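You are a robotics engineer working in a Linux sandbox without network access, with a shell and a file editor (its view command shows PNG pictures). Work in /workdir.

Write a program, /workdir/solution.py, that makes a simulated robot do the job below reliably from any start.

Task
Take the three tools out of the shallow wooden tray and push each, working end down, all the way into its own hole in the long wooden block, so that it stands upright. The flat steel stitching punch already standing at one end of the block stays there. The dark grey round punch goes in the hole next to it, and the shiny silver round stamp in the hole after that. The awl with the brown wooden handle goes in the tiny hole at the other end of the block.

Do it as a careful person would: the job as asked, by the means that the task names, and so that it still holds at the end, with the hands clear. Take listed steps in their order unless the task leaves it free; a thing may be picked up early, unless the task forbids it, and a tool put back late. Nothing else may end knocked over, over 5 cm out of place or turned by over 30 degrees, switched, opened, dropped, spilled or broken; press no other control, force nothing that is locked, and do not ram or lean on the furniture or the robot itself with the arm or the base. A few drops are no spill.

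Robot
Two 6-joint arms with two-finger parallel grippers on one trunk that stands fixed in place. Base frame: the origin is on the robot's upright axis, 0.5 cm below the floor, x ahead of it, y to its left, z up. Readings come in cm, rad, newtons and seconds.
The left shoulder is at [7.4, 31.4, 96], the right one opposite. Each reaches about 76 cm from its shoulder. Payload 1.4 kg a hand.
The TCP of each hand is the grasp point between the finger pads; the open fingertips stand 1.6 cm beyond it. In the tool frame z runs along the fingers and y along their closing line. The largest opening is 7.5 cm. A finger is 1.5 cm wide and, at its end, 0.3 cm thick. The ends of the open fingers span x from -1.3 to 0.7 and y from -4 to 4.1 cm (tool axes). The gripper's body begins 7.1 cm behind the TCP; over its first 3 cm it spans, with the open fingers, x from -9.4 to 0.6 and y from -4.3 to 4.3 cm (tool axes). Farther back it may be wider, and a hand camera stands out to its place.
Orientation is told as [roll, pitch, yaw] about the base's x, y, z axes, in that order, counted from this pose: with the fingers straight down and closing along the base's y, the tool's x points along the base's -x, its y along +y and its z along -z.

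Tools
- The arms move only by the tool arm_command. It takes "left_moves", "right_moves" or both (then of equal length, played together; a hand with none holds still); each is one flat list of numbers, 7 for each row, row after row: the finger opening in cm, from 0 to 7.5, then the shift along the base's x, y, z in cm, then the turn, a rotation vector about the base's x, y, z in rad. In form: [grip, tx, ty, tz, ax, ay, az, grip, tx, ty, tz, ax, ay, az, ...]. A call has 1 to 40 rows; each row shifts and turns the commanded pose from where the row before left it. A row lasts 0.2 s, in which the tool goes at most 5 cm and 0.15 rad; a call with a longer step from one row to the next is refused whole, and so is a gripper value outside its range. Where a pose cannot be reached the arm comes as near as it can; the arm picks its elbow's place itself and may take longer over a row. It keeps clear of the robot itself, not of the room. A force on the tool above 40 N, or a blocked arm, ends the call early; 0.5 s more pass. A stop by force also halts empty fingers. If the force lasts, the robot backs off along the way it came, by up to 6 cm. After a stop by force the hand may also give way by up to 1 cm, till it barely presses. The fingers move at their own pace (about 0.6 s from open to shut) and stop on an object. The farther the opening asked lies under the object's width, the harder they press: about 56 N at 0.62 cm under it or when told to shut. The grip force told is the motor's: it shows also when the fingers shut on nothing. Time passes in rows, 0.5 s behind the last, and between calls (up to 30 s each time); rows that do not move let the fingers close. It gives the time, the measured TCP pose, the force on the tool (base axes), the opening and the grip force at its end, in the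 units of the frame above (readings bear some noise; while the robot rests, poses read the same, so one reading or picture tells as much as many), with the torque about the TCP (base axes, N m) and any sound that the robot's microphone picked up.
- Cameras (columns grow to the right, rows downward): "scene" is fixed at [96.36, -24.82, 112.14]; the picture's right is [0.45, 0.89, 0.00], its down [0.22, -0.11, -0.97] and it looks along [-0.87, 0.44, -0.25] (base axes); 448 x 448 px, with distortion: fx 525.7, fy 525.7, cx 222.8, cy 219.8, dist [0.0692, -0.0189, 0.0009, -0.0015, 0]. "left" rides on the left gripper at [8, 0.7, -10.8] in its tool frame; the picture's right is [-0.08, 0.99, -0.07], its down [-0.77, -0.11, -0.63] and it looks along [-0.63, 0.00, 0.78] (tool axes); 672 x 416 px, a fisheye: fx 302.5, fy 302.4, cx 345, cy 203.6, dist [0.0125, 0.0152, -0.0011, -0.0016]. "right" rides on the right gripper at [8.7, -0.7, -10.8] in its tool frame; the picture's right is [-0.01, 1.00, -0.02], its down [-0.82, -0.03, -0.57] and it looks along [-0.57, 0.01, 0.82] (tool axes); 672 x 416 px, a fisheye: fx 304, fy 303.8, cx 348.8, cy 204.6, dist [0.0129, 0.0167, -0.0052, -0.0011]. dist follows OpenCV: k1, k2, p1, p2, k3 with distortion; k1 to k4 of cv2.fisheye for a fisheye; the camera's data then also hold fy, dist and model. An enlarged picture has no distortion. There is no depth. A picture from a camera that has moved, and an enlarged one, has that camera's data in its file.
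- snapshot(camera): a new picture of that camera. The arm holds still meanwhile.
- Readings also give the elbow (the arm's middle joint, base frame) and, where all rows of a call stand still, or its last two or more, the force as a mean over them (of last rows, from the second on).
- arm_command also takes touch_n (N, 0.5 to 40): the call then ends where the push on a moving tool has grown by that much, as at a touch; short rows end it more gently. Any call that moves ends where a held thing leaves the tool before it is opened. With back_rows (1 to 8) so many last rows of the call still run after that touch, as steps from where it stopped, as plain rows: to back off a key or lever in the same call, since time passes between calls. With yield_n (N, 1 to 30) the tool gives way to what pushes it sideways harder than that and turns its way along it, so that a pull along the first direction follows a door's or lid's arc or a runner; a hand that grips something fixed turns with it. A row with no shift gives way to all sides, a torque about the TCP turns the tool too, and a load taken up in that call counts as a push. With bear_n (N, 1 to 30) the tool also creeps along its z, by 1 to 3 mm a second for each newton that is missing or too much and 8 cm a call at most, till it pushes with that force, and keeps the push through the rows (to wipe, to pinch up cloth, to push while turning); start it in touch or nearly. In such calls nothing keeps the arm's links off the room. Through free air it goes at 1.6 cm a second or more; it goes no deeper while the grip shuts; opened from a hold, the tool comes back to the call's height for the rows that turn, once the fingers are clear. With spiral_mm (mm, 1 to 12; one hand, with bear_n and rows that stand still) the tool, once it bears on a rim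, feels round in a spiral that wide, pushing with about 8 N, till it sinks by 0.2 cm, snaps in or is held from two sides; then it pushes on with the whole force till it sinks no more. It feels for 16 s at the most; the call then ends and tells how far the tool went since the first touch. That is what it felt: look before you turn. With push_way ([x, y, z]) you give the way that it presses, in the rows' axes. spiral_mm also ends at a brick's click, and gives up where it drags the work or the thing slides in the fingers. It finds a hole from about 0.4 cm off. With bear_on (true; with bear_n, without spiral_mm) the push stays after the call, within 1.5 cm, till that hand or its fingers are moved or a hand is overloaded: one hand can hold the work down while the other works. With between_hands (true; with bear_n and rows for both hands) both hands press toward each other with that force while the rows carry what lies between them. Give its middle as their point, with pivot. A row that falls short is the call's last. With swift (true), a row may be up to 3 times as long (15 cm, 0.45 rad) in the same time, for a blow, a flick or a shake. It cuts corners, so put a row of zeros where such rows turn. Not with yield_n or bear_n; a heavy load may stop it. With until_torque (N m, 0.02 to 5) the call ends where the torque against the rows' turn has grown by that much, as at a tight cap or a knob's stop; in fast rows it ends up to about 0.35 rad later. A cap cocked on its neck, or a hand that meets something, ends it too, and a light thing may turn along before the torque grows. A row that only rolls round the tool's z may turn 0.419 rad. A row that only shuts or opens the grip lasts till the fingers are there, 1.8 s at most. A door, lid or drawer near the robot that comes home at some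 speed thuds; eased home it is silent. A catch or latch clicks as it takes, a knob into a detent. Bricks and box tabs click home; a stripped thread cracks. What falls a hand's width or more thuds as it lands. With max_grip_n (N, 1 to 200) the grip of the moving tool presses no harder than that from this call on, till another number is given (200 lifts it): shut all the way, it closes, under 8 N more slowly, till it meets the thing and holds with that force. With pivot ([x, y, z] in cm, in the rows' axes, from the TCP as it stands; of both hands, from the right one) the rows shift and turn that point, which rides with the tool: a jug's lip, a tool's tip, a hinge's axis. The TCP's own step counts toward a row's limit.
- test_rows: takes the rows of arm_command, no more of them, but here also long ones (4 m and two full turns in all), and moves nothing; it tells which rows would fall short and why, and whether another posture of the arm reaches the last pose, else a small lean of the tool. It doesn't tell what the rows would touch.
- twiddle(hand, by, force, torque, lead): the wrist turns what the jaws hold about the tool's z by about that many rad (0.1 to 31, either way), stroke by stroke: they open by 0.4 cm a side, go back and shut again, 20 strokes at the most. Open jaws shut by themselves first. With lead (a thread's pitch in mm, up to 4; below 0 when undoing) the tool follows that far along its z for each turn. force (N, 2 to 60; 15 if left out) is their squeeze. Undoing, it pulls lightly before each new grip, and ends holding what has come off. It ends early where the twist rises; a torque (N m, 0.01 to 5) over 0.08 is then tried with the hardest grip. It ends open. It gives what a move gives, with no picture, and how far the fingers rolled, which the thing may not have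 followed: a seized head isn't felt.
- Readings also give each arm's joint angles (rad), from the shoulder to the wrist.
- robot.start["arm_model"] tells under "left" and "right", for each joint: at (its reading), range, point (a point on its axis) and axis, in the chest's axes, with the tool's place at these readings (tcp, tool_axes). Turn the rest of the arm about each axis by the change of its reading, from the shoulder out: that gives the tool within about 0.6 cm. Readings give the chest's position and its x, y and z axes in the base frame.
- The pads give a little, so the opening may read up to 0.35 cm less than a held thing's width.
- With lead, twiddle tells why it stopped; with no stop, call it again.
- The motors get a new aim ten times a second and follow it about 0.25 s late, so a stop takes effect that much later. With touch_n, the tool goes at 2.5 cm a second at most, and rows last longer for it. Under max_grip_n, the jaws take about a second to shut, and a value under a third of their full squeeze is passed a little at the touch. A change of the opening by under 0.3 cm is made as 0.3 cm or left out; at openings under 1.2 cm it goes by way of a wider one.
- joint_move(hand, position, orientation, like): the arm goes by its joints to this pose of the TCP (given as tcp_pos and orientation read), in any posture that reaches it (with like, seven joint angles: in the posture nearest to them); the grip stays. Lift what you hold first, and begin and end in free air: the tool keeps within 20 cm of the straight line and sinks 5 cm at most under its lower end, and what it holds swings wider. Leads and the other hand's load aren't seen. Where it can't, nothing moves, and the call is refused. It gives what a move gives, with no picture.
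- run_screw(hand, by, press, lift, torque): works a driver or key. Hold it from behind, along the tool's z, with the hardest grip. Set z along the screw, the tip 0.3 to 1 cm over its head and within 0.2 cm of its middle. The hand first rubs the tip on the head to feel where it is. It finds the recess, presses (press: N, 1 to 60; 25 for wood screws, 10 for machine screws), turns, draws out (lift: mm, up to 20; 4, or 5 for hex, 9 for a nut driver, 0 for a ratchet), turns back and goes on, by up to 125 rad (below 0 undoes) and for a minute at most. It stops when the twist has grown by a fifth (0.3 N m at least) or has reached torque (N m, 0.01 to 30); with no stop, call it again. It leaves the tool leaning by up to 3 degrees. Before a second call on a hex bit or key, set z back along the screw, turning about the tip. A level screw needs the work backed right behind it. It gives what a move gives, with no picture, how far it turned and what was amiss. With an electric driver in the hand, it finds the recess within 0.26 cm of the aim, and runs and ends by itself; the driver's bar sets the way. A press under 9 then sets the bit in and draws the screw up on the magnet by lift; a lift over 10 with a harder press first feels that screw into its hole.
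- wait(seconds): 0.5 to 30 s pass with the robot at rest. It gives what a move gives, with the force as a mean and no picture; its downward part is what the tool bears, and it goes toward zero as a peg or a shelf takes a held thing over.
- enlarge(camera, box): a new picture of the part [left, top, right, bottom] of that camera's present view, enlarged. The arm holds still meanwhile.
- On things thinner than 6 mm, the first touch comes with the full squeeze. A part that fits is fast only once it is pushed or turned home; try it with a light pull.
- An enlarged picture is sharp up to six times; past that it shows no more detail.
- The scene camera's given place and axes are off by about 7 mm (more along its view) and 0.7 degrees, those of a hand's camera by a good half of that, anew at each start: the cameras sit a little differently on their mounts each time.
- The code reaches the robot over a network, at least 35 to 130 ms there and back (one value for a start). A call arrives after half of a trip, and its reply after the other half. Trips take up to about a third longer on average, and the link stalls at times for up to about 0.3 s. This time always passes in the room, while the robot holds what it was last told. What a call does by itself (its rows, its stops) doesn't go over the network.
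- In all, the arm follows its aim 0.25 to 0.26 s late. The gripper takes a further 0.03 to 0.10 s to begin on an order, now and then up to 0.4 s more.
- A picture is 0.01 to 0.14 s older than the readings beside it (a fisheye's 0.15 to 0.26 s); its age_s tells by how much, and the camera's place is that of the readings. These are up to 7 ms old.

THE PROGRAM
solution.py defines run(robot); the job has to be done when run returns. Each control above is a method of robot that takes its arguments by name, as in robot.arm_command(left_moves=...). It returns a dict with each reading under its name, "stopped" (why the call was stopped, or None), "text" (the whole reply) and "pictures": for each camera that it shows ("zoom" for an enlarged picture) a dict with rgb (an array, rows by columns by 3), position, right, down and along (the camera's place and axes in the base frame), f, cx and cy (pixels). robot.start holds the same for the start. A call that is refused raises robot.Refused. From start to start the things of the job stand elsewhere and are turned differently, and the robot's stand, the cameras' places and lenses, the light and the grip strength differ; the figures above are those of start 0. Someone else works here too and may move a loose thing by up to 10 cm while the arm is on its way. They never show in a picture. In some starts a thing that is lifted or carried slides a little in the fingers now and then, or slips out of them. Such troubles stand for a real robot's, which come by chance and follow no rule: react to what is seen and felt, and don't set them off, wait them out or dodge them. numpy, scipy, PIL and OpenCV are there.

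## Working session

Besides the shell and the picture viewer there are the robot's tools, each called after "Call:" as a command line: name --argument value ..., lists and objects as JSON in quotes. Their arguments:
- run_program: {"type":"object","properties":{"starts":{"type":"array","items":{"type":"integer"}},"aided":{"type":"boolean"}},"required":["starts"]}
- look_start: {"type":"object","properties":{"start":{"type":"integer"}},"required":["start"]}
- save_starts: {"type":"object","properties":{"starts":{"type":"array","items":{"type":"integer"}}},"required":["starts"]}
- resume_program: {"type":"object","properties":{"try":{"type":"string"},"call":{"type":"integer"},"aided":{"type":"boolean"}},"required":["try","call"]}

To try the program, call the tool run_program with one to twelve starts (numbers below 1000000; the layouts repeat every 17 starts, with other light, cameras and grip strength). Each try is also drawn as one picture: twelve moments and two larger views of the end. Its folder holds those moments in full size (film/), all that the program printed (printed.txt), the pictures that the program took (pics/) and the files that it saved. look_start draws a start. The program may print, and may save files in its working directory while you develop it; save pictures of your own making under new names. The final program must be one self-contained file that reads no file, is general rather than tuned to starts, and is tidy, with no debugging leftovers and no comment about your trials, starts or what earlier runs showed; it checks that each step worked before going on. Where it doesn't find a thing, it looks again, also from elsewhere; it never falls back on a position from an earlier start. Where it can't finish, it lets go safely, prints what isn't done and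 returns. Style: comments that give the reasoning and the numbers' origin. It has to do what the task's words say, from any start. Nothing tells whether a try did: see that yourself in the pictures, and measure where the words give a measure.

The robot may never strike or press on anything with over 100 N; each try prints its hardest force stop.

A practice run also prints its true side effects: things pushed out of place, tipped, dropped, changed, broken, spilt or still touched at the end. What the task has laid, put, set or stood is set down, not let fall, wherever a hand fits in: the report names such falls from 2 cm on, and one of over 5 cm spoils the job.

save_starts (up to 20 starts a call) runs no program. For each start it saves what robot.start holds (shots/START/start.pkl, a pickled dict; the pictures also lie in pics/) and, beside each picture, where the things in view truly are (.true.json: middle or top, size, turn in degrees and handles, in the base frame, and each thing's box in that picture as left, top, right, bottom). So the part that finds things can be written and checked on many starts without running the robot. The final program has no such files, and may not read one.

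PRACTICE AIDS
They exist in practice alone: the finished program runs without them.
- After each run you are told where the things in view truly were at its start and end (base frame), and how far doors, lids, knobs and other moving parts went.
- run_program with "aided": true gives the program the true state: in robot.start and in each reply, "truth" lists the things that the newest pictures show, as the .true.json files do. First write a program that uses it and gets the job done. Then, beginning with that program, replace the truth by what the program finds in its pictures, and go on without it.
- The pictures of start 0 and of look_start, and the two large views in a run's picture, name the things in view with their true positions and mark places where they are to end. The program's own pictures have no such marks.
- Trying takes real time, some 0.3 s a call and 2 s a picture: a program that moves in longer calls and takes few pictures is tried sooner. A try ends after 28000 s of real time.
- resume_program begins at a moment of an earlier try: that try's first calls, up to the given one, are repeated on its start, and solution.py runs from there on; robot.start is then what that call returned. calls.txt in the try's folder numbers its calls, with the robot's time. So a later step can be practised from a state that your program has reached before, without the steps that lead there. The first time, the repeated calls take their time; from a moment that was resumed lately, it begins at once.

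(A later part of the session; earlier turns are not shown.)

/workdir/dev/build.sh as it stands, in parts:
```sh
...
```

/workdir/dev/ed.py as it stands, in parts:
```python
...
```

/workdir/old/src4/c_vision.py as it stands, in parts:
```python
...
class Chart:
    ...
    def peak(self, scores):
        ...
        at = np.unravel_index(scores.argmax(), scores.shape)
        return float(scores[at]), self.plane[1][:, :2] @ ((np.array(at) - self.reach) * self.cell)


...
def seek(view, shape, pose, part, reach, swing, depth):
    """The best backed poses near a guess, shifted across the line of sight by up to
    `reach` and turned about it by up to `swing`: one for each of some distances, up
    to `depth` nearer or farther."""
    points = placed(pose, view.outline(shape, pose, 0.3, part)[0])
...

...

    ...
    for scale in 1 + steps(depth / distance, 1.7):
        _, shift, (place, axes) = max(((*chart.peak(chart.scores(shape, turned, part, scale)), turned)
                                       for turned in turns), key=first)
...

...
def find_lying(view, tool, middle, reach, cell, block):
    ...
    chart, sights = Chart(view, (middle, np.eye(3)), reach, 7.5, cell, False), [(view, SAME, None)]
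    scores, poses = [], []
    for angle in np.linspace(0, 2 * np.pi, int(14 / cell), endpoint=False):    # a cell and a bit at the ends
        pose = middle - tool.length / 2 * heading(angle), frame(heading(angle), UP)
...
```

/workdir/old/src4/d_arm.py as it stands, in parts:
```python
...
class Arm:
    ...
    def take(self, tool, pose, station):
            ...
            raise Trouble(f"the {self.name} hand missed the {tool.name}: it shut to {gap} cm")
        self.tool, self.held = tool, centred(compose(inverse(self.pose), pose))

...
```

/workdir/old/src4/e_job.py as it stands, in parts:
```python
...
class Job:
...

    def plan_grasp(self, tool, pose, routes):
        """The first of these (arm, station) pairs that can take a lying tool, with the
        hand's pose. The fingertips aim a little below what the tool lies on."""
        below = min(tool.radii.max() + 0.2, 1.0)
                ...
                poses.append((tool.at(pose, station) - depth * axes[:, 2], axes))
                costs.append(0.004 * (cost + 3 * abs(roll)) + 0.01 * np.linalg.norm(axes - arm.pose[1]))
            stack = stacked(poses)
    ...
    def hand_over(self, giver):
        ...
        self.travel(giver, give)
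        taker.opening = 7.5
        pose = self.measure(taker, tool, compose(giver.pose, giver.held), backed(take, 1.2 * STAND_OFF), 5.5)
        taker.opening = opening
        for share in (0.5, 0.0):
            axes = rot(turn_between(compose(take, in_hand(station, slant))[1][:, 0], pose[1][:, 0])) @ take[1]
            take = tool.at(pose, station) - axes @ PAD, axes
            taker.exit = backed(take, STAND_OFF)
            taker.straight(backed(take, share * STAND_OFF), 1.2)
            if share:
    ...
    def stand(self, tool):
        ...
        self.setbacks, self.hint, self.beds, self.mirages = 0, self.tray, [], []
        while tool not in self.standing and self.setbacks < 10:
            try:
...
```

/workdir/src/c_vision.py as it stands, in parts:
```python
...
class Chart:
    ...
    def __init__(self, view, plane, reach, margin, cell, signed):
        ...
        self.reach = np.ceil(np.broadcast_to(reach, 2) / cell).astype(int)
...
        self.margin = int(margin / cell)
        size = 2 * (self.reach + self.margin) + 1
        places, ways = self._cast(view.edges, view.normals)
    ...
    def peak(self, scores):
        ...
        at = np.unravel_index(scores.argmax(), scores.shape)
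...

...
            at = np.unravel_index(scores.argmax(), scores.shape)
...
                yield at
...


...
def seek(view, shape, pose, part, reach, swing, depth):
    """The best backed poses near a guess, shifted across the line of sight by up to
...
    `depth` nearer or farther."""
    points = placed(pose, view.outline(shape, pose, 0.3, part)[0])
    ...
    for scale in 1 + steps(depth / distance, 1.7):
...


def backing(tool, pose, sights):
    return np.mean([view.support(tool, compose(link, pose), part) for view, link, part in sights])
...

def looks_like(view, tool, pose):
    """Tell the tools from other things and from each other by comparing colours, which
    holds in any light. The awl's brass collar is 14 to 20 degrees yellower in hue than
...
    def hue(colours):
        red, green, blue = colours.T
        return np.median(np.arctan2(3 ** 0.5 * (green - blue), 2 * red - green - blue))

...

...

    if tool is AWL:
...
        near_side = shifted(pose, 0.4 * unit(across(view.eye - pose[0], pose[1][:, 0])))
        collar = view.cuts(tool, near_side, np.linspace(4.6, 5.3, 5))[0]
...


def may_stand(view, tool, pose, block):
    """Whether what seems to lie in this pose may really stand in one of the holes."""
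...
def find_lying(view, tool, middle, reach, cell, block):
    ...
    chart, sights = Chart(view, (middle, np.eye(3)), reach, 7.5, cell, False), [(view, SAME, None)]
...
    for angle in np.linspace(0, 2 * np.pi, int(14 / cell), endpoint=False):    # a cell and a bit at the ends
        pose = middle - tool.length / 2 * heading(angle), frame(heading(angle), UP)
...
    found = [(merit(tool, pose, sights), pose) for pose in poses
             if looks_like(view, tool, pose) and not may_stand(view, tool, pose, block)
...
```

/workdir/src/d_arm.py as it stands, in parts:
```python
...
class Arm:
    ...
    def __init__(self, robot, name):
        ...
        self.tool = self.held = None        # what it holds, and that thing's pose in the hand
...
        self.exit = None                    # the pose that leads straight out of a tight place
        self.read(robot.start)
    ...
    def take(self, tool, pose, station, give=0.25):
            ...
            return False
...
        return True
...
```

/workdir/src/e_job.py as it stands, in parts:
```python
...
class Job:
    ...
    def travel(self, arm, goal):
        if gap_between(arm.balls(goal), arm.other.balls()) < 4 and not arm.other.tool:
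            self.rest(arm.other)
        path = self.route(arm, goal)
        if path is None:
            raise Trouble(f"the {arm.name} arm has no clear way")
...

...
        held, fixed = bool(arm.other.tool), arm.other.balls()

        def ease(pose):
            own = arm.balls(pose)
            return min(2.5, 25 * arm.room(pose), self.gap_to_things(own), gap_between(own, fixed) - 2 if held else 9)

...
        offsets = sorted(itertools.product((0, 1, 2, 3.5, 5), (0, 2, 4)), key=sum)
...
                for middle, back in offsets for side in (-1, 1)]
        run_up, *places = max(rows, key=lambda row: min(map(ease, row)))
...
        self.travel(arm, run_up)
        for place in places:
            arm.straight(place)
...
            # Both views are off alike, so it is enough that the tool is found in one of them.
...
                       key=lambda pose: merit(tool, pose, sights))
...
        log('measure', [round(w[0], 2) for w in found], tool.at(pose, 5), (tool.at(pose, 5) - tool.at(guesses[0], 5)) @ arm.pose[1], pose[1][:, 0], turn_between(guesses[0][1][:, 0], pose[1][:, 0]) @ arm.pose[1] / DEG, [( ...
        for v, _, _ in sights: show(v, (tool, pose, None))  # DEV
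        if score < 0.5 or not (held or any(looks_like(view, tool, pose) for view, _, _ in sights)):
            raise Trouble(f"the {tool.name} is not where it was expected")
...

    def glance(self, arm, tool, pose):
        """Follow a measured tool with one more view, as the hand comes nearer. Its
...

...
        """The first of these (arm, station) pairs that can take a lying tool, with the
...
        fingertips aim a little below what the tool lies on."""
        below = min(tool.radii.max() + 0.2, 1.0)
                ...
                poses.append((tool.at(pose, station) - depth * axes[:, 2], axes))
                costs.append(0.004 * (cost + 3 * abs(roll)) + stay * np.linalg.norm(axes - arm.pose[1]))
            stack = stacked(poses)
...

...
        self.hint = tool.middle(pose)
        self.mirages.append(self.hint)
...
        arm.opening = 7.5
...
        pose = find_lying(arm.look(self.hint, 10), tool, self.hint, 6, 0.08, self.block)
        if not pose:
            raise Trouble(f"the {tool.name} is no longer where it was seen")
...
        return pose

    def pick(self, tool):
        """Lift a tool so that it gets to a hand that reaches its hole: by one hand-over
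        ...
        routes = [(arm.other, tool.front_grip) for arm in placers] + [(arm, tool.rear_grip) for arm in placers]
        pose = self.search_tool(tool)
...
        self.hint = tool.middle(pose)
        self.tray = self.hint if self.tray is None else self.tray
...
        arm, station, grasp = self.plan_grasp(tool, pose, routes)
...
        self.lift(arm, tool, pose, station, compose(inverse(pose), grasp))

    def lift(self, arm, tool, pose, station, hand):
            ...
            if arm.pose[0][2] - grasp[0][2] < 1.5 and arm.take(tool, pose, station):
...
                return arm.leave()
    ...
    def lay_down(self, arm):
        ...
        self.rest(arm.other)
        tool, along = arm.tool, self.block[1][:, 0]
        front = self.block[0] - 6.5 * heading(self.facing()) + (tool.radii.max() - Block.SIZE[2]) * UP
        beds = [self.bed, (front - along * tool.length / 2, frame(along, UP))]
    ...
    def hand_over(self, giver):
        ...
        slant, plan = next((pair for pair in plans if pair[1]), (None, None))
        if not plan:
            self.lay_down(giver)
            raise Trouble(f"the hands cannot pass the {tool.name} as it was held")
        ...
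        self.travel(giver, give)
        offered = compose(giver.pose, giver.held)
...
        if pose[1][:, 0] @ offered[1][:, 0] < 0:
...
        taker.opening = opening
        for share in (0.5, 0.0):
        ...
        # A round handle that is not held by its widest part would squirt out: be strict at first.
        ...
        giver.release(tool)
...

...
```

View /workdir/dev/m.png

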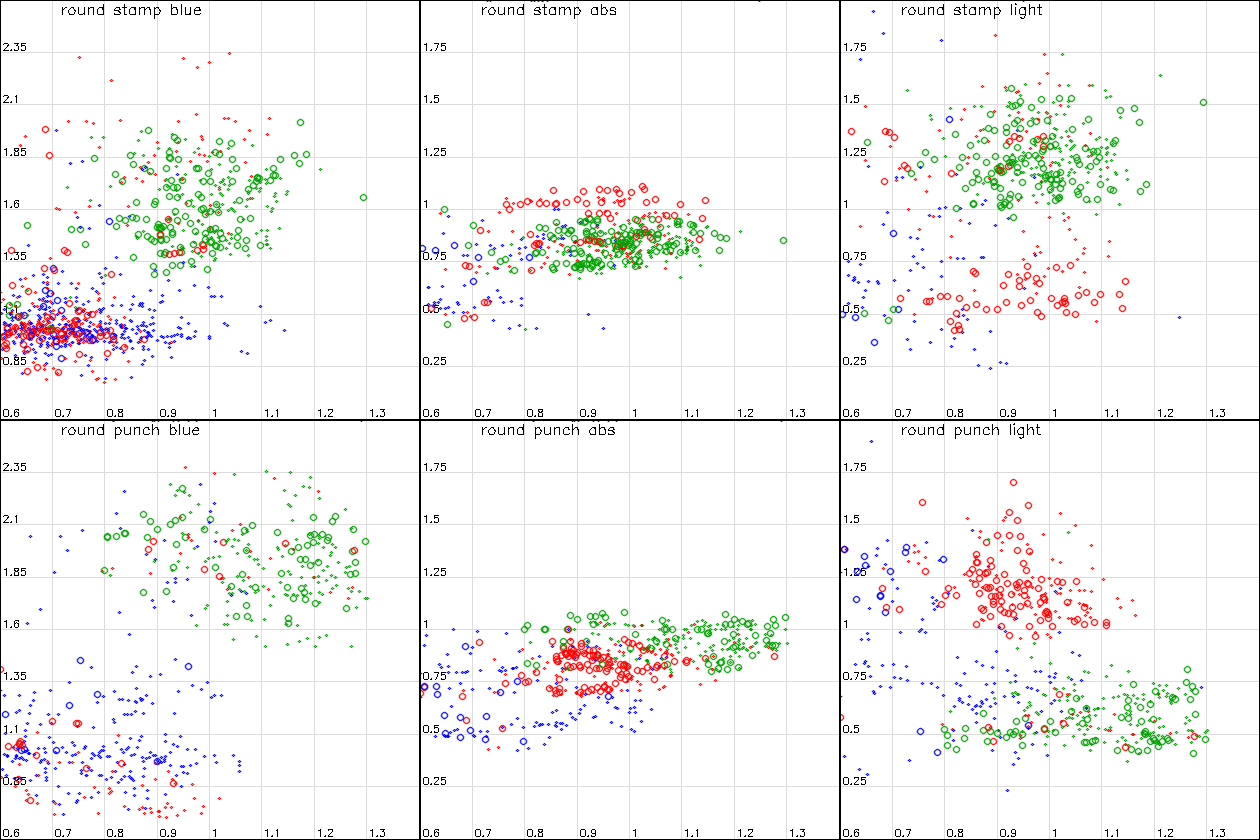

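```bash
cd /workdir && grep -n "def cuts" -A6 src/c_vision.py | head -8 && python - <<'EOF'
exec(open('dev/ed.py').read())
with Ed('c_vision') as e:
    e.between('def looks_like','def may_stand','''def looks_like(view, tool, pose):
    """Tell the tools from other things and from each other by comparing colours, which
    holds in any light. The awl's brass collar is 14 to 20 degrees yellower in hue than
    its handle. A steel tool is a narrow grey strip, with far more blue for its red than
    the wood on both sides; the stamp is lighter than that wood, and the punch darker."""
    def hue(colours):
        red, green, blue = colours.T
        return np.median(np.arctan2(3 ** 0.5 * (green - blue), 2 * red - green - blue))

    def grey(colours):
        return colours[..., 2] / colours[..., 0]

    def greyer(cut):
        return np.median(grey(cut[0])) / np.percentile(grey(cut[1]), 30, axis=1).max()

    if tool is AWL:
        own, beside = view.cuts(tool, pose, np.linspace(6, 9.5, 15))
        near_side = shifted(pose, 0.4 * unit(across(view.eye - pose[0], pose[1][:, 0])))
        collar = view.cuts(tool, near_side, np.linspace(4.6, 5.3, 5))[0]
        return greyer((own, beside)) < 1.05 and 9 * DEG < hue(collar) - hue(own) < 30 * DEG
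    # From afar the outline may have settled half on the shadow, so look a little to the sides.
    own, beside = cut = max((view.cuts(tool, pose, np.linspace(1, 7.5, 25), aside, 0.3)
                             for aside in np.linspace(-0.45, 0.45, 7)), key=greyer)
    light = np.percentile(own[..., 0], 70) / np.median(beside[..., 0], axis=1).max()
    looks_like.last = round(greyer(cut), 2), round(light, 2)  # DEV
    return greyer(cut) > 1.22 and np.median(grey(own)) < 1.35 and (light > 0.88) == (tool is STAMP)


''')
    e.sub('''        return float(scores[at]), self.plane[1][:, :2] @ ((np.array(at) - self.reach) * self.cell)
''','''        return float(scores[at]), self.shifts[at]

    def peaks(self, scores, way, count):
        """The cells of the best scores that lie side by side across this direction:
        the tray's rim, beside a tool, may well score higher than the tool."""
        scores, aside = scores.copy(), self.shifts @ unit(np.cross(way, self.plane[1][:, 2]))
        for _ in range(count):
            at = np.unravel_index(scores.argmax(), scores.shape)
            if scores[at] > -1:
                yield at
                scores[np.abs(aside - aside[at]) < 1.6] = -1
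''')
    e.sub('''        self.margin = int(margin / cell)
''','''        self.shifts = cell * (np.dstack(np.indices(2 * self.reach + 1)) - self.reach) @ plane[1][:, :2].T
        self.margin = int(margin / cell)
''')
    e.between('''        _, shift, (place, axes) = max(((*chart.peak''','def backing','''        scores = np.array([chart.scores(shape, turned, part, scale) for turned in turns])
        for at in chart.peaks(scores.max(0), pose[1][:, 0], 1 + (reach > 1.5)):
            place, axes = turns[scores[:, at[0], at[1]].argmax()]
            yield place - middle + view.eye + (middle + chart.shifts[at] - view.eye) / scale, axes


''')
    e.sub("`reach` and turned about it by up to `swing`: one for each of some distances, up\n    to `depth` nearer or farther.","`reach` and turned about it by up to `swing`, at each of some distances up to\n    `depth` nearer or farther.")
    e.between('''    scores, poses = [], []
    for angle in np.linspace(0, 2 * np.pi, int(14''','''    found = [(merit(tool, pose, sights), pose)''','''    tried, poses = [], []
    for angle in np.linspace(0, 2 * np.pi, int(14 / cell), endpoint=False):    # a cell and a bit at the ends
        pose = middle - tool.length / 2 * heading(angle), frame(heading(angle), UP)
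        scores = chart.scores(tool, pose)
        tried += [(scores[at], shifted(pose, chart.shifts[at])) for at in chart.peaks(scores, heading(angle), 4)]
    for score, pose in sorted(tried, key=first, reverse=True):
        alike = [other for other in poses if other[1][:, 0] @ pose[1][:, 0] > 0.95
                 and abs((tool.middle(pose) - other[0]) @ other[1][:, 1]) < 1.2]
        if score > 0.25 and not alike and len(poses) < 14:
            poses.append(pose)
    poses = [match(tool, pose, view, None, 0.8, 3) for pose in poses]      # it may lie on something
''')
with Ed('e_job') as e:
    e.between('    def measure','    def glance','''    def measure(self, arm, tool, guesses, post, reach):
        """Locate a tool near the best of some guesses, from two views 7 cm apart across
        it: on either side of `post` if there is room. The hand does not turn between
        them, and comes to both from the same side, for the joints have half a
        centimetre of play. Tells the merit and the pose."""
        held, fixed = bool(arm.other.tool), arm.other.balls()

        def ease(pose):
            own = arm.balls(pose)
            return min(2.5, 25 * arm.room(pose), self.gap_to_things(own), gap_between(own, fixed) - 2 if held else 9)

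        away = unit(compose(post, arm.mount)[0] - tool.middle(guesses[0]))
        aside = unit(np.cross(away, guesses[0][1][:, 0]))
        offsets = sorted(itertools.product((0, 1, 2, 3.5, 5), (0, 2, 4)), key=sum)
        rows = [[shifted(post, side * (middle + y) * aside + back * away) for y in (4.7, 3.5, -3.5)]
                for middle, back in offsets for side in (-1, 1)]
        run_up, *places = max(rows, key=lambda row: min(map(ease, row)))
        log('  posts', [placed(inverse(post), p[0]).round(1) for p in places], [round(ease(p), 1) for p in places])
        arm.opening, sights, found = 7.5, [], []
        self.travel(arm, run_up)
        for place in places:
            arm.straight(place)
            sights.append((arm.look(tool.ends(guesses[0]), max(reach, 2.5)), SAME, None))
        for guess in guesses:
            # Both views are off alike, so it is enough that the tool is found in one of them.
            pose = max((locate(tool, locate(tool, guess, [one], reach, reach), sights, 1.2, 1.2) for one in sights),
                       key=lambda pose: merit(tool, pose, sights))
            # In the tray its size is trusted less, since the wall may hide an end.
            found.append(sized(tool, pose, sights, 1.1 if held else 0.6))
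        score, pose = max(found, key=first)
        log('measure', [round(w[0], 2) for w in found], tool.at(pose, 5), (tool.at(pose, 5) - tool.at(guesses[0], 5)) @ arm.pose[1], pose[1][:, 0], turn_between(guesses[0][1][:, 0], pose[1][:, 0]) @ arm.pose[1] / DEG, [(looks_like(v, tool, pose), looks_like.last)[1] for v, _, _ in sights if tool is not AWL and not held])
        for v, _, _ in sights: show(v, (tool, pose, None))  # DEV
        if score < 0.5 or not (held or any(looks_like(view, tool, pose) for view, _, _ in sights)):
            raise Trouble(f"the {tool.name} is not where it was expected")
        return score, pose

''')
    e.between('''        pose = self.search_tool(tool)
        self.hint = tool.middle(pose)''','''        self.lift(arm, tool''','''        pose = self.search_tool(tool)
        pose = self.examine(self.plan_grasp(tool, pose, routes)[0], tool, pose)
        self.hint = tool.middle(pose)
        self.tray = self.hint if self.tray is None else self.tray
        # The readings' errors change with the posture, so measure again in that of the grasp.
        arm, station, grasp = self.plan_grasp(tool, pose, routes)
        pose = self.measure(arm, tool, [pose], backed(grasp, [0, 0, -6]), 2.5)[1]
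        grasp = self.plan_grasp(tool, pose, [(arm, station)], stay=True)[2]
''')
    e.sub("    def plan_grasp(self, tool, pose, routes):","    def plan_grasp(self, tool, pose, routes, stay=False):")
    e.sub("        hand's pose. The fingertips aim a little below what the tool lies on.","        hand's pose; with `stay`, turned as little as can be from its present one. The\n        fingertips aim a little below what the tool lies on.")
    e.sub("+ 0.01 * np.linalg.norm(axes - arm.pose[1]))","+ stay * np.linalg.norm(axes - arm.pose[1]))")
    e.sub('''    def pick(self, tool):''','''    def examine(self, arm, tool, pose):
        """Make sure of a tool, and of which end is which, from close by and broadside:
        seen along its length, it may have an end behind the tray's wall."""
        self.hint = tool.middle(pose)
        self.mirages.append(self.hint)
        options = list(itertools.product(np.arange(-120, 121, 15) * DEG, range(45, 86, 10)))
        posts = [arm.viewpoint(self.hint, bearing, dip * DEG, 24) for bearing, dip in options]
        costs = [0.25 * abs(heading(bearing) @ pose[1][:, 0]) + 0.002 * abs(dip - 68) for bearing, dip in options]
        order = ranked(arm.room(stacked(posts)), self.varied(costs))
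        post = next((posts[i] for i in order if self.gap_to_things(arm.balls(posts[i], 7.5)) > 2), None)
        if not post:
            raise Trouble(f"no hand gets a close look at the {tool.name}")
        log('  examine', [(round(options[i][0] / DEG), options[i][1]) for i in order if posts[i] is post], arm.room(post))
        arm.opening = 7.5
        self.travel(arm, post)
        pose = find_lying(arm.look(self.hint, 10), tool, self.hint, 6, 0.08, self.block)
        if not pose:
            raise Trouble(f"the {tool.name} is no longer where it was seen")
        post = shifted(post, tool.middle(pose) - self.hint)
        score, pose = self.measure(arm, tool, [pose, tool.reversed(pose)], post, 1.5)
        if score < 0.7 or abs(pose[1][2, 0]) > 0.6:
            raise Trouble(f"what looked like the {tool.name} lying there is something else")
        self.mirages.pop()
        return pose

    def pick(self, tool):''')
    e.sub('''        taker.opening = 7.5
        offered = compose(giver.pose, giver.held)
        pose = self.measure(taker, tool, offered, backed(take, 1.2 * STAND_OFF))
        if pose[1][:, 0] @ offered[1][:, 0] < 0:
            self.rest(taker)
            self.lay_down(giver)
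            raise Trouble(f"the {tool.name} was held the wrong way round")
''','''        offered = compose(giver.pose, giver.held)
        pose = self.measure(taker, tool, [offered, tool.reversed(offered)], backed(take, 1.2 * STAND_OFF), 5.5)[1]
        if pose[1][:, 0] @ offered[1][:, 0] < 0:
            raise Trouble(f"the {tool.name} seems to be held the wrong way round")
''')
    e.sub('''        tool, along = arm.tool, self.block[1][:, 0]
''','''        self.rest(arm.other)
        tool, along = arm.tool, self.block[1][:, 0]
''')
    e.sub('''                self.rest(arm.other)
                self.lay_down(arm)
''','''                self.lay_down(arm)
''')
    e.sub('''        self.offers += 1
        if not plan or self.offers > 4:
''','''        if not plan:
''')
    e.sub("0.17 + 0.04 * self.offers","0.21 + 0.04 * giver.failures")
    e.sub("self.offers, taker.exit, giver.exit = 0, None, backed","taker.exit, giver.exit = None, backed")
    e.sub("self.bed, self.offers = self.bed or pose, 0","self.bed = self.bed or pose")
    e.sub("        self.offers = 0             # how often it has been offered to the other hand\n","")
    e.sub('''            self.pick(tool)
        elif holder''','''            self.pick(tool)
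        elif holder.failures > 3:       # another grip may do better
            self.lay_down(holder)
        elif holder''')
    e.sub('''                self.setbacks += 1
''','''                self.setbacks += 1
                for arm in self.arms:
                    arm.failures += 1
''')
    e.sub("self.setbacks < 10:","self.setbacks < 12:")
with Ed('d_arm') as e:
    e.sub("        self.exit = None                    #","        self.failures = 0                   # how many steps have failed since it took that\n        self.exit = None                    #")
    e.sub("self.tool, self.held = tool, centred(compose(inverse(self.pose), pose))","self.tool, self.held, self.failures = tool, centred(compose(inverse(self.pose), pose)), 0")
EOF
sh dev/build.sh; cat > dev/t18.py <<'EOF'
# replay in-air measure pairs with both directions
exec(open('/workdir/dev/lib.py').read())
TOOL={t.name:t for t in TOOLS}; rng=np.random.default_rng(0)
for d in sorted(sum([glob.glob(f'/workdir/runs/{r}') for r in sys.argv[2:]],[])):
    L=looks(d); F=[json.loads(l) for l in open(d+'/fits.txt')]; o=[]
    for a,b in zip(F,F[1:]):
        if len(a['items'])==1 and len(b['items'])==1 and a['look']==b['look'] and a['items'][0][0]==b['items'][0][0]!='block':
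            tool=TOOL[a['items'][0][0]]
            pose=np.array(a['items'][0][1]),np.array(a['items'][0][2])
            if tool.name.split()[-1][0] not in sys.argv[1] or pose[0][2]<86: continue
            sights=[]
            for f,r in ((a,L[a['look']-2]),(b,L[a['look']-1])):
                v=View(pic(r['file'])); v.eye=np.array(f['eye']); sights.append((v,SAME,None))
            g=backed(pose,rng.uniform(-1.5,1.5,3)); found=[]; t0=time.time()
            for guess in (g,tool.reversed(g)):
                p = max((locate(tool, locate(tool, guess, [one], 5.5, 5.5), sights, 1.2, 1.2) for one in sights),key=lambda pose: merit(tool, pose, sights))
                found.append(sized(tool, p, sights, 1.1))
            o.append(f"{tool.name[-5:]}#{a['ov']} {found[0][0]:.2f}/{found[1][0]:.2f}")
    print(d[-12:],*o,f't{time.time()-t0:.0f}',flush=True)
EOF
export OMP_NUM_THREADS=1 OPENBLAS_NUM_THREADS=1; (timeout 570 python dev/t18.py s '016_start11[17]' '015_start112' &  timeout 570 python dev/t18.py s '016_start11[0468]' '014_start10[37]' '015_start109'; wait)
```

```text
86:    def cuts(self, tool, pose, stations, aside=0.0, margin=0.6):
87-        """Colours across a tool at these stations: five on it, one on either side."""
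88-        side = unit(np.cross(pose[1][:, 0], pose[0] - self.eye))
89-        middle, width = tool.at(pose, stations) + aside * side, tool.radius(stations)[:, None] * side
90-        return (self.colours([middle + k * width for k in (-.6, -.3, 0, .3, .6)]),
91-                self.colours([middle + k * (width + margin * side) for k in (-1, 1)]))
92-
1554 solution.py
014_start103 stamp#24 0.67/0.60 t6
015_start112 stamp#22 0.64/0.73 t6
014_start107 stamp#22 0.78/0.70 t6
016_start111 stamp#25 0.59/0.71 stamp#28 0.60/0.75 t5
015_start109 stamp#20 0.84/0.79 t6
016_start110 stamp#23 0.97/0.82 t6
016_start114 stamp#22 1.07/0.81 t6
016_start116 stamp#22 0.86/0.71 t6
016_start118 stamp#22 0.91/0.82 t6
016_start117 stamp#30 0.54/0.79 stamp#33 0.70/0.91 stamp#36 0.53/0.80 stamp#39 0.72/0.89 stamp#67 0.93/0.68 t6
```

```bash
cd /workdir && cat > dev/ov.py <<'EOF'
# cropped overlays: cols size run:start:ov[r] ...   (r = raw)
exec(open('/workdir/dev/lib.py').read())
TOOL={t.name:t for t in TOOLS}; ims=[]
for it in sys.argv[3:]:
    r,s,o=it.split(':'); d=f'/workdir/runs/{int(r):03d}_start{s}'
    L=looks(d); f=[json.loads(l) for l in open(d+'/fits.txt')][int(o)-1]
    F=[json.loads(l) for l in open(d+'/fits.txt')]; k=int(o)-1
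    back=sum(1 for g in F[k+1:k+2] if g['look']==f['look'] and g['eye']!=f['eye'])
    v=View(pic(L[f['look']-1-back]['file'])); v.eye=np.array(f['eye'])
    i=f['items'][0]
    ims.append(label(np.ascontiguousarray(overlay(v,[(TOOL.get(i[0],BLOCK),(np.array(i[1]),np.array(i[2])),i[3] and ([int(x) for x in i[3]] if i[0]=='block' else i[3]))],size=int(sys.argv[2]))[::-1,::-1]),it))
sheet(ims,int(sys.argv[1]))
EOF
python dev/ov.py 3 450 15:112:22 15:112:23 15:112:24 14:103:24 14:103:25 15:109:21
```

```text
(no output)
```

View /workdir/dev/m.png

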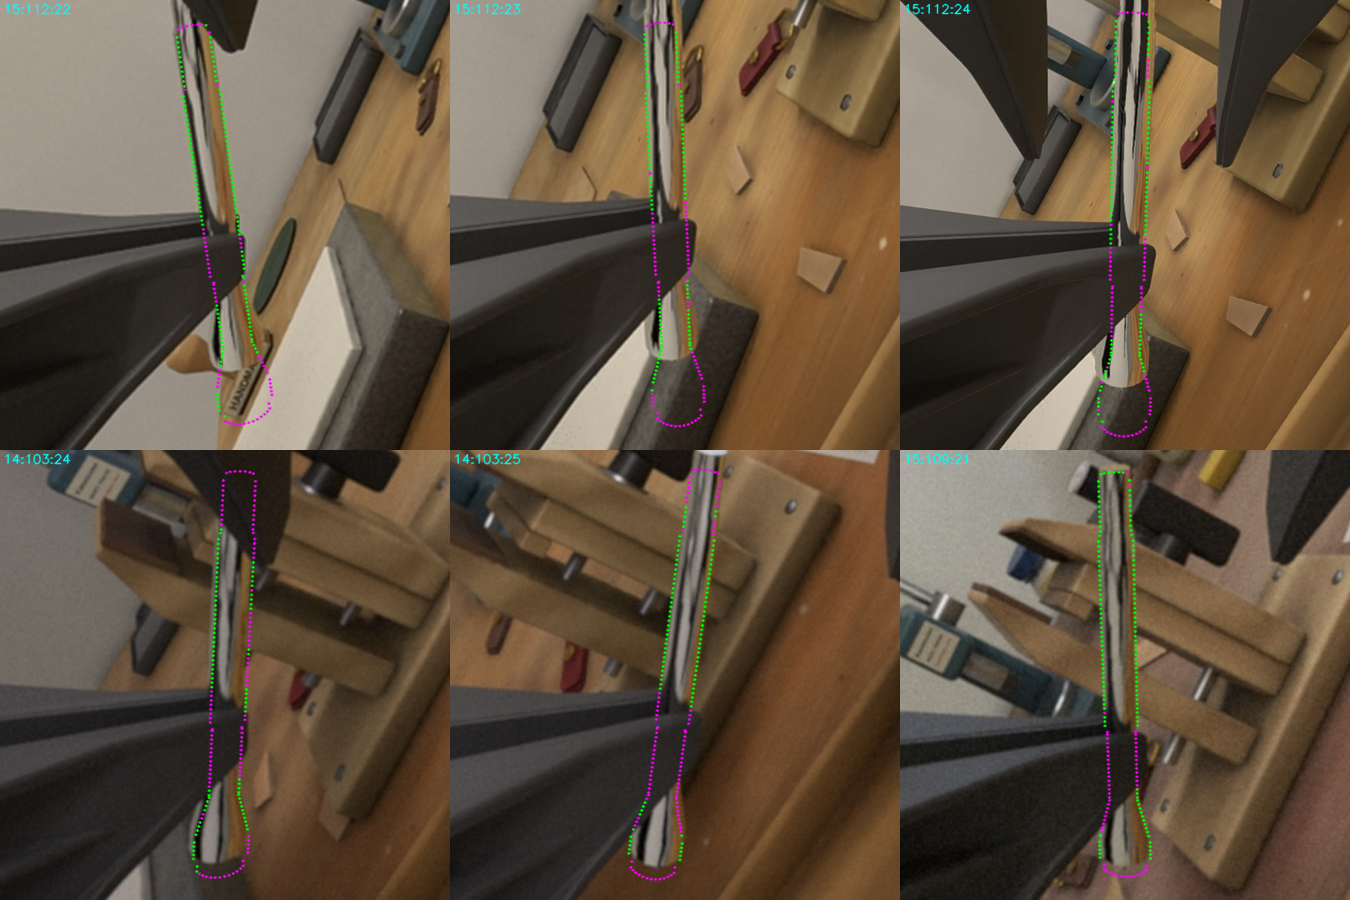

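```bash
cd /workdir && cat > dev/t19.py <<'EOF'
exec(open('/workdir/dev/lib.py').read())
TOOL={t.name:t for t in TOOLS}; ims=[]
for it in sys.argv[1:]:
    r,s,o=it.split(':'); d=f'/workdir/runs/{int(r):03d}_start{s}'
    L=looks(d); F=[json.loads(l) for l in open(d+'/fits.txt')]; k=int(o)-1; f=F[k]
    back=sum(1 for g in F[k+1:k+2] if g['look']==f['look'] and g['eye']!=f['eye'])
    v=View(pic(L[f['look']-1-back]['file'])); v.eye=np.array(f['eye']); S=[(v,SAME,None)]
    i=f['items'][0]; tool=TOOL[i[0]]; pose=np.array(i[1]),np.array(i[2])
    X=np.arange(-1,3.01,.25)
    print(it); print('s',*[f'{x:5.2f}' for x in X])
    print('b',*[f'{backing(tool,backed(pose,[x,0,0]),S):5.2f}' for x in X]); print('e',*[f'{ending(tool,backed(pose,[x,0,0]),S):5.2f}' for x in X])
    p=match(tool,backed(pose,[1.5,0,0]),v,None,.4,2); print(backing(tool,p,S),ending(tool,p,S),placed(inverse(pose),p[0]))
    ims.append(overlay(v,[(tool,p,None)],size=600,edges=True))
sheet(ims,2)
EOF
python dev/t19.py 15:112:23 15:112:24
```

```text
15:112:23
s -1.00 -0.75 -0.50 -0.25  0.00  0.25  0.50  0.75  1.00  1.25  1.50  1.75  2.00  2.25  2.50  2.75  3.00
b  0.44  0.43  0.45  0.49  0.51  0.54  0.54  0.52  0.51  0.52  0.54  0.53  0.52  0.48  0.47  0.46  0.46
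e -0.06 -0.05 -0.04 -0.02  0.03  0.06  0.06  0.04  0.02  0.03  0.06  0.11  0.16  0.22  0.11  0.06 -0.13
0.7315588517084615 0.18755808658897877 [2.18 0.2  0.17]
15:112:24
s -1.00 -0.75 -0.50 -0.25  0.00  0.25  0.50  0.75  1.00  1.25  1.50  1.75  2.00  2.25  2.50  2.75  3.00
b  0.46  0.47  0.47  0.48  0.51  0.49  0.47  0.48  0.45  0.43  0.44  0.40  0.38  0.36  0.36  0.34  0.33
e -0.05 -0.05 -0.05 -0.05 -0.02 -0.03 -0.01  0.01  0.02  0.01  0.03  0.00 -0.05 -0.14 -0.19 -0.25 -0.32
0.7027293621696031 0.03732043504714966 [1.53 0.11 0.03]
```

View /workdir/dev/m.png

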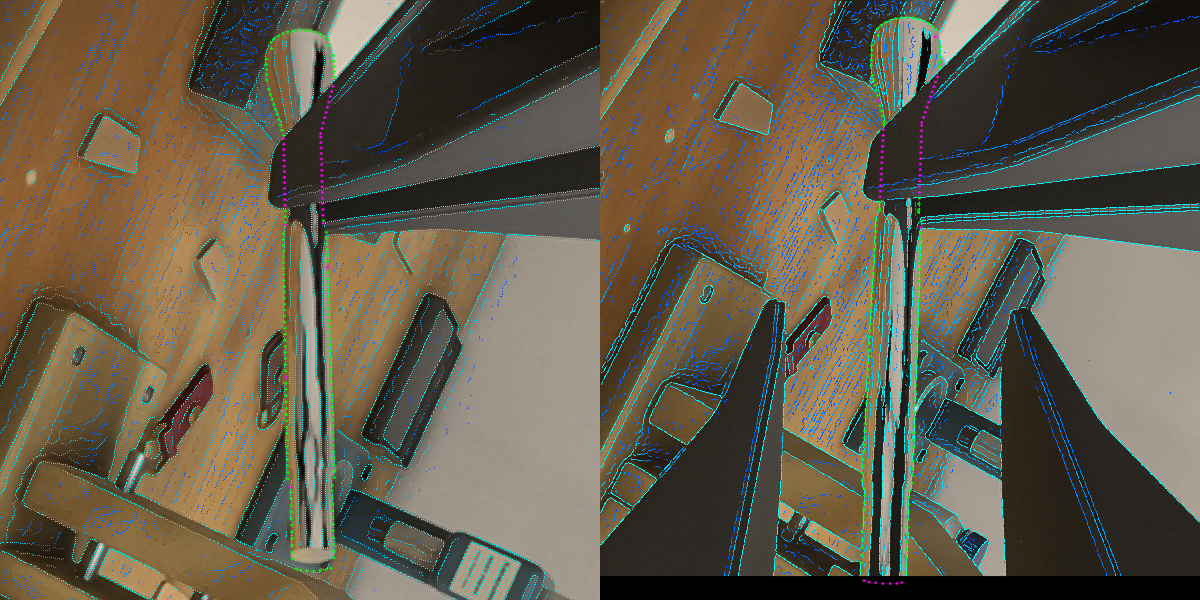

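```bash
cd /workdir && python - <<'EOF'
exec(open('dev/ed.py').read())
with Ed('c_vision') as e:
    e.sub('def looks_like','''def survey(tool, guess, sights, reach, doubt):
    """The merit and the pose of a tool up to `reach` from a guess, in two views from one
    hand. Both are off alike, so it is enough that it is found in one of them. Its
    long sides are easily found; its ends are sought from several places along them."""
    found = []
    for sight in sights:
        line = locate(tool, guess, [sight], reach, reach)
        steps = np.arange(-np.ceil(reach / 2), reach / 2 + 0.9)
        pose = max((match(tool, backed(line, [s, 0, 0]), sight[0], None, 0.6, 2 * doubt) for s in steps),
                   key=lambda pose: merit(tool, pose, [sight]))
        found.append(sized(tool, locate(tool, pose, sights, 1.0, 0.5), sights, doubt))
    return max(found, key=first)


def looks_like''')
with Ed('e_job') as e:
    e.between('        for guess in guesses:\n','        score, pose = max(found','''        # In the tray its size is trusted less, since the wall may hide an end.
        found = [survey(tool, guess, sights, reach, 1.1 if held else 0.6) for guess in guesses]
''')
    e.sub("arm.opening, sights, found = 7.5, [], []","arm.opening, sights = 7.5, []")
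s=open('dev/t18.py').read()
i=s.index("                p = max("); j=s.index("            o.append")
s=s[:i]+"                found.append(survey(tool,guess,sights,5.5,1.1))\n"+s[j:]
open('dev/t18.py','w').write(s)
EOF
export OMP_NUM_THREADS=1 OPENBLAS_NUM_THREADS=1; (timeout 570 python dev/t18.py sa '016_start11[17]' '015_start112' '015_start101' &  timeout 570 python dev/t18.py sp '016_start11[0468]' '014_start10[37]' '015_start109'; wait)
```

```text
014_start103 stamp#24 0.69/0.67 punch#47 0.87/0.66 t11
015_start101 awl#6 0.84/0.47 stamp#14 0.93/0.82 t11
014_start107 stamp#22 0.77/0.59 punch#43 0.90/0.89 t11
015_start112 awl#4 0.83/0.53 stamp#22 0.62/0.73 t11
015_start109 stamp#20 0.85/0.79 punch#38 1.08/0.72 t10
016_start111 awl#7 0.77/0.48 stamp#25 0.66/0.71 stamp#28 0.74/0.72 t10
016_start110 stamp#23 0.97/0.83 punch#43 1.16/0.87 t10
016_start114 stamp#22 1.07/0.81 punch#40 1.06/0.67 t12
016_start116 stamp#22 0.84/0.69 punch#38 0.99/0.76 t11
016_start117 awl#14 0.84/0.44 stamp#30 0.55/0.78 stamp#33 0.63/0.91 stamp#36 0.53/0.82 stamp#39 0.75/0.90 stamp#67 0.94/0.65 t10
016_start118 stamp#22 0.91/0.81 punch#38 0.95/0.73 t11
```

```bash
cd /workdir && cat > dev/t20.py <<'EOF'
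exec(open('/workdir/dev/lib.py').read())
TOOL={t.name:t for t in TOOLS}; ims=[]
for it in sys.argv[1:]:
    r,s,o,w=it.split(':'); d=f'/workdir/runs/{int(r):03d}_start{s}'
    L=looks(d); F=[json.loads(l) for l in open(d+'/fits.txt')]; a,b=F[int(o)-1:int(o)+1]
    tool=TOOL[a['items'][0][0]]; guess=np.array(a['items'][0][1]),np.array(a['items'][0][2]); sights=[]
    if w=='r': guess=tool.reversed(guess)
    for f,r in ((a,L[a['look']-2]),(b,L[a['look']-1])):
        v=View(pic(r['file'])); v.eye=np.array(f['eye']); sights.append((v,SAME,None))
    reach,doubt=5.5,1.1
    for sight in sights:
        line = locate(tool, guess, [sight], reach, reach)
        P=[match(tool, backed(line, [s, 0, 0]), sight[0], None, 0.6, 2 * doubt) for s in range(-3,4)]
        M=[merit(tool,p,[sight]) for p in P]; pose=P[np.argmax(M)]
        q=locate(tool, pose, sights, 1.0, 0.5); m,z=sized(tool,q,sights,doubt)
        print(it,np.array(M),placed(inverse(guess),tool.middle(pose))-[5.25,0,0],'->',placed(inverse(guess),tool.middle(q))-[5.25,0,0],np.degrees(np.linalg.norm(turn_between(q[1][:,0],pose[1][:,0]))).round(1),round(m,2),placed(inverse(guess),tool.middle(z))-[5.25,0,0],np.array([merit(tool,z,[s]) for s in sights]))
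        ims.append(label(overlay(sight[0],[(tool,pose,None)],size=380),it+f' b{backing(tool,pose,[sight]):.2f} e{ending(tool,pose,[sight]):.2f}'))
sheet(ims,4)
EOF
python dev/t20.py 15:112:22:f 15:112:22:r 16:111:28:r 16:111:28:f 14:107:43:f 14:107:43:r
```

```text
15:112:22:f [0.54 0.71 0.82 0.75 0.72 0.73 0.74] [-0.22  0.03  0.27] -> [ 0.08 -0.01 -0.01] 0.5 0.71 [0.18 0.03 0.15] [0.72 0.48]
15:112:22:f [0.54 0.6  0.77 0.83 0.82 0.54 0.6 ] [2.25 0.18 0.4 ] -> [ 2.01 -0.02 -0.05] 3.4 0.73 [1.67 0.06 0.24] [0.46 0.51]
15:112:22:r [0.63 0.67 0.68 0.65 0.75 0.66 0.47] [-1.15 -0.15  1.42] -> [-1.73 -0.06  0.74] 18.0 0.61 [-1.85 -0.14  1.06] [0.44 0.47]
15:112:22:r [0.42 0.45 0.7  0.71 0.72 0.79 0.69] [-3.4   0.99 -2.04] -> [-2.43 -0.    0.14] 7.8 0.61 [-2.15 -0.04  0.26] [0.55 0.55]
16:111:28:r [0.32 0.47 0.71 0.71 0.75 0.58 0.34] [ 0.53 -0.64  0.76] -> [-0.03 -0.13  0.23] 5.5 0.67 [-0.1   0.19 -0.31] [0.54 0.54]
16:111:28:r [0.43 0.41 0.73 0.88 0.88 0.77 0.63] [-0.77  0.65 -1.73] -> [-0.06  0.04 -0.03] 2.3 0.68 [-0.08 -0.12  0.25] [0.62 0.64]
16:111:28:f [0.37 0.45 0.61 0.61 0.62 0.45 0.4 ] [ 1.52 -1.   -1.17] -> [ 0.55 -0.02  0.12] 8.2 0.65 [-0.04 -0.07  0.08] [0.66 0.56]
16:111:28:f [0.57 0.65 0.64 0.7  0.62 0.37 0.35] [-0.69 -0.15 -0.34] -> [-0.35 -0.01 -0.01] 4.6 0.73 [-0.37  0.08  0.14] [0.59 0.68]
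14:107:43:f [0.56 0.92 0.95 0.94 0.95 0.93 0.68] [-0.5  -0.03  0.11] -> [-0.4  -0.03 -0.16] 4.3 0.9 [-0.24  0.    0.  ] [0.69 0.72]
14:107:43:f [0.41 0.8  0.86 0.88 0.87 0.63 0.64] [-0.16  0.02 -0.01] -> [-0.46 -0.03 -0.16] 0.1 0.9 [-0.26  0.    0.  ] [0.7 0.7]
14:107:43:r [0.38 0.67 0.73 0.78 0.79 0.79 0.75] [-2.4   0.03  0.  ] -> [-3.3   0.03 -0.14] 0.1 0.88 [-3.22  0.03 -0.14] [0.81 0.89]
14:107:43:r [0.51 0.64 0.84 0.86 0.78 0.61 0.56] [-2.72  0.22 -0.62] -> [-3.27  0.03 -0.16] 0.6 0.86 [-3.25  0.03 -0.16] [0.8  0.87]
```

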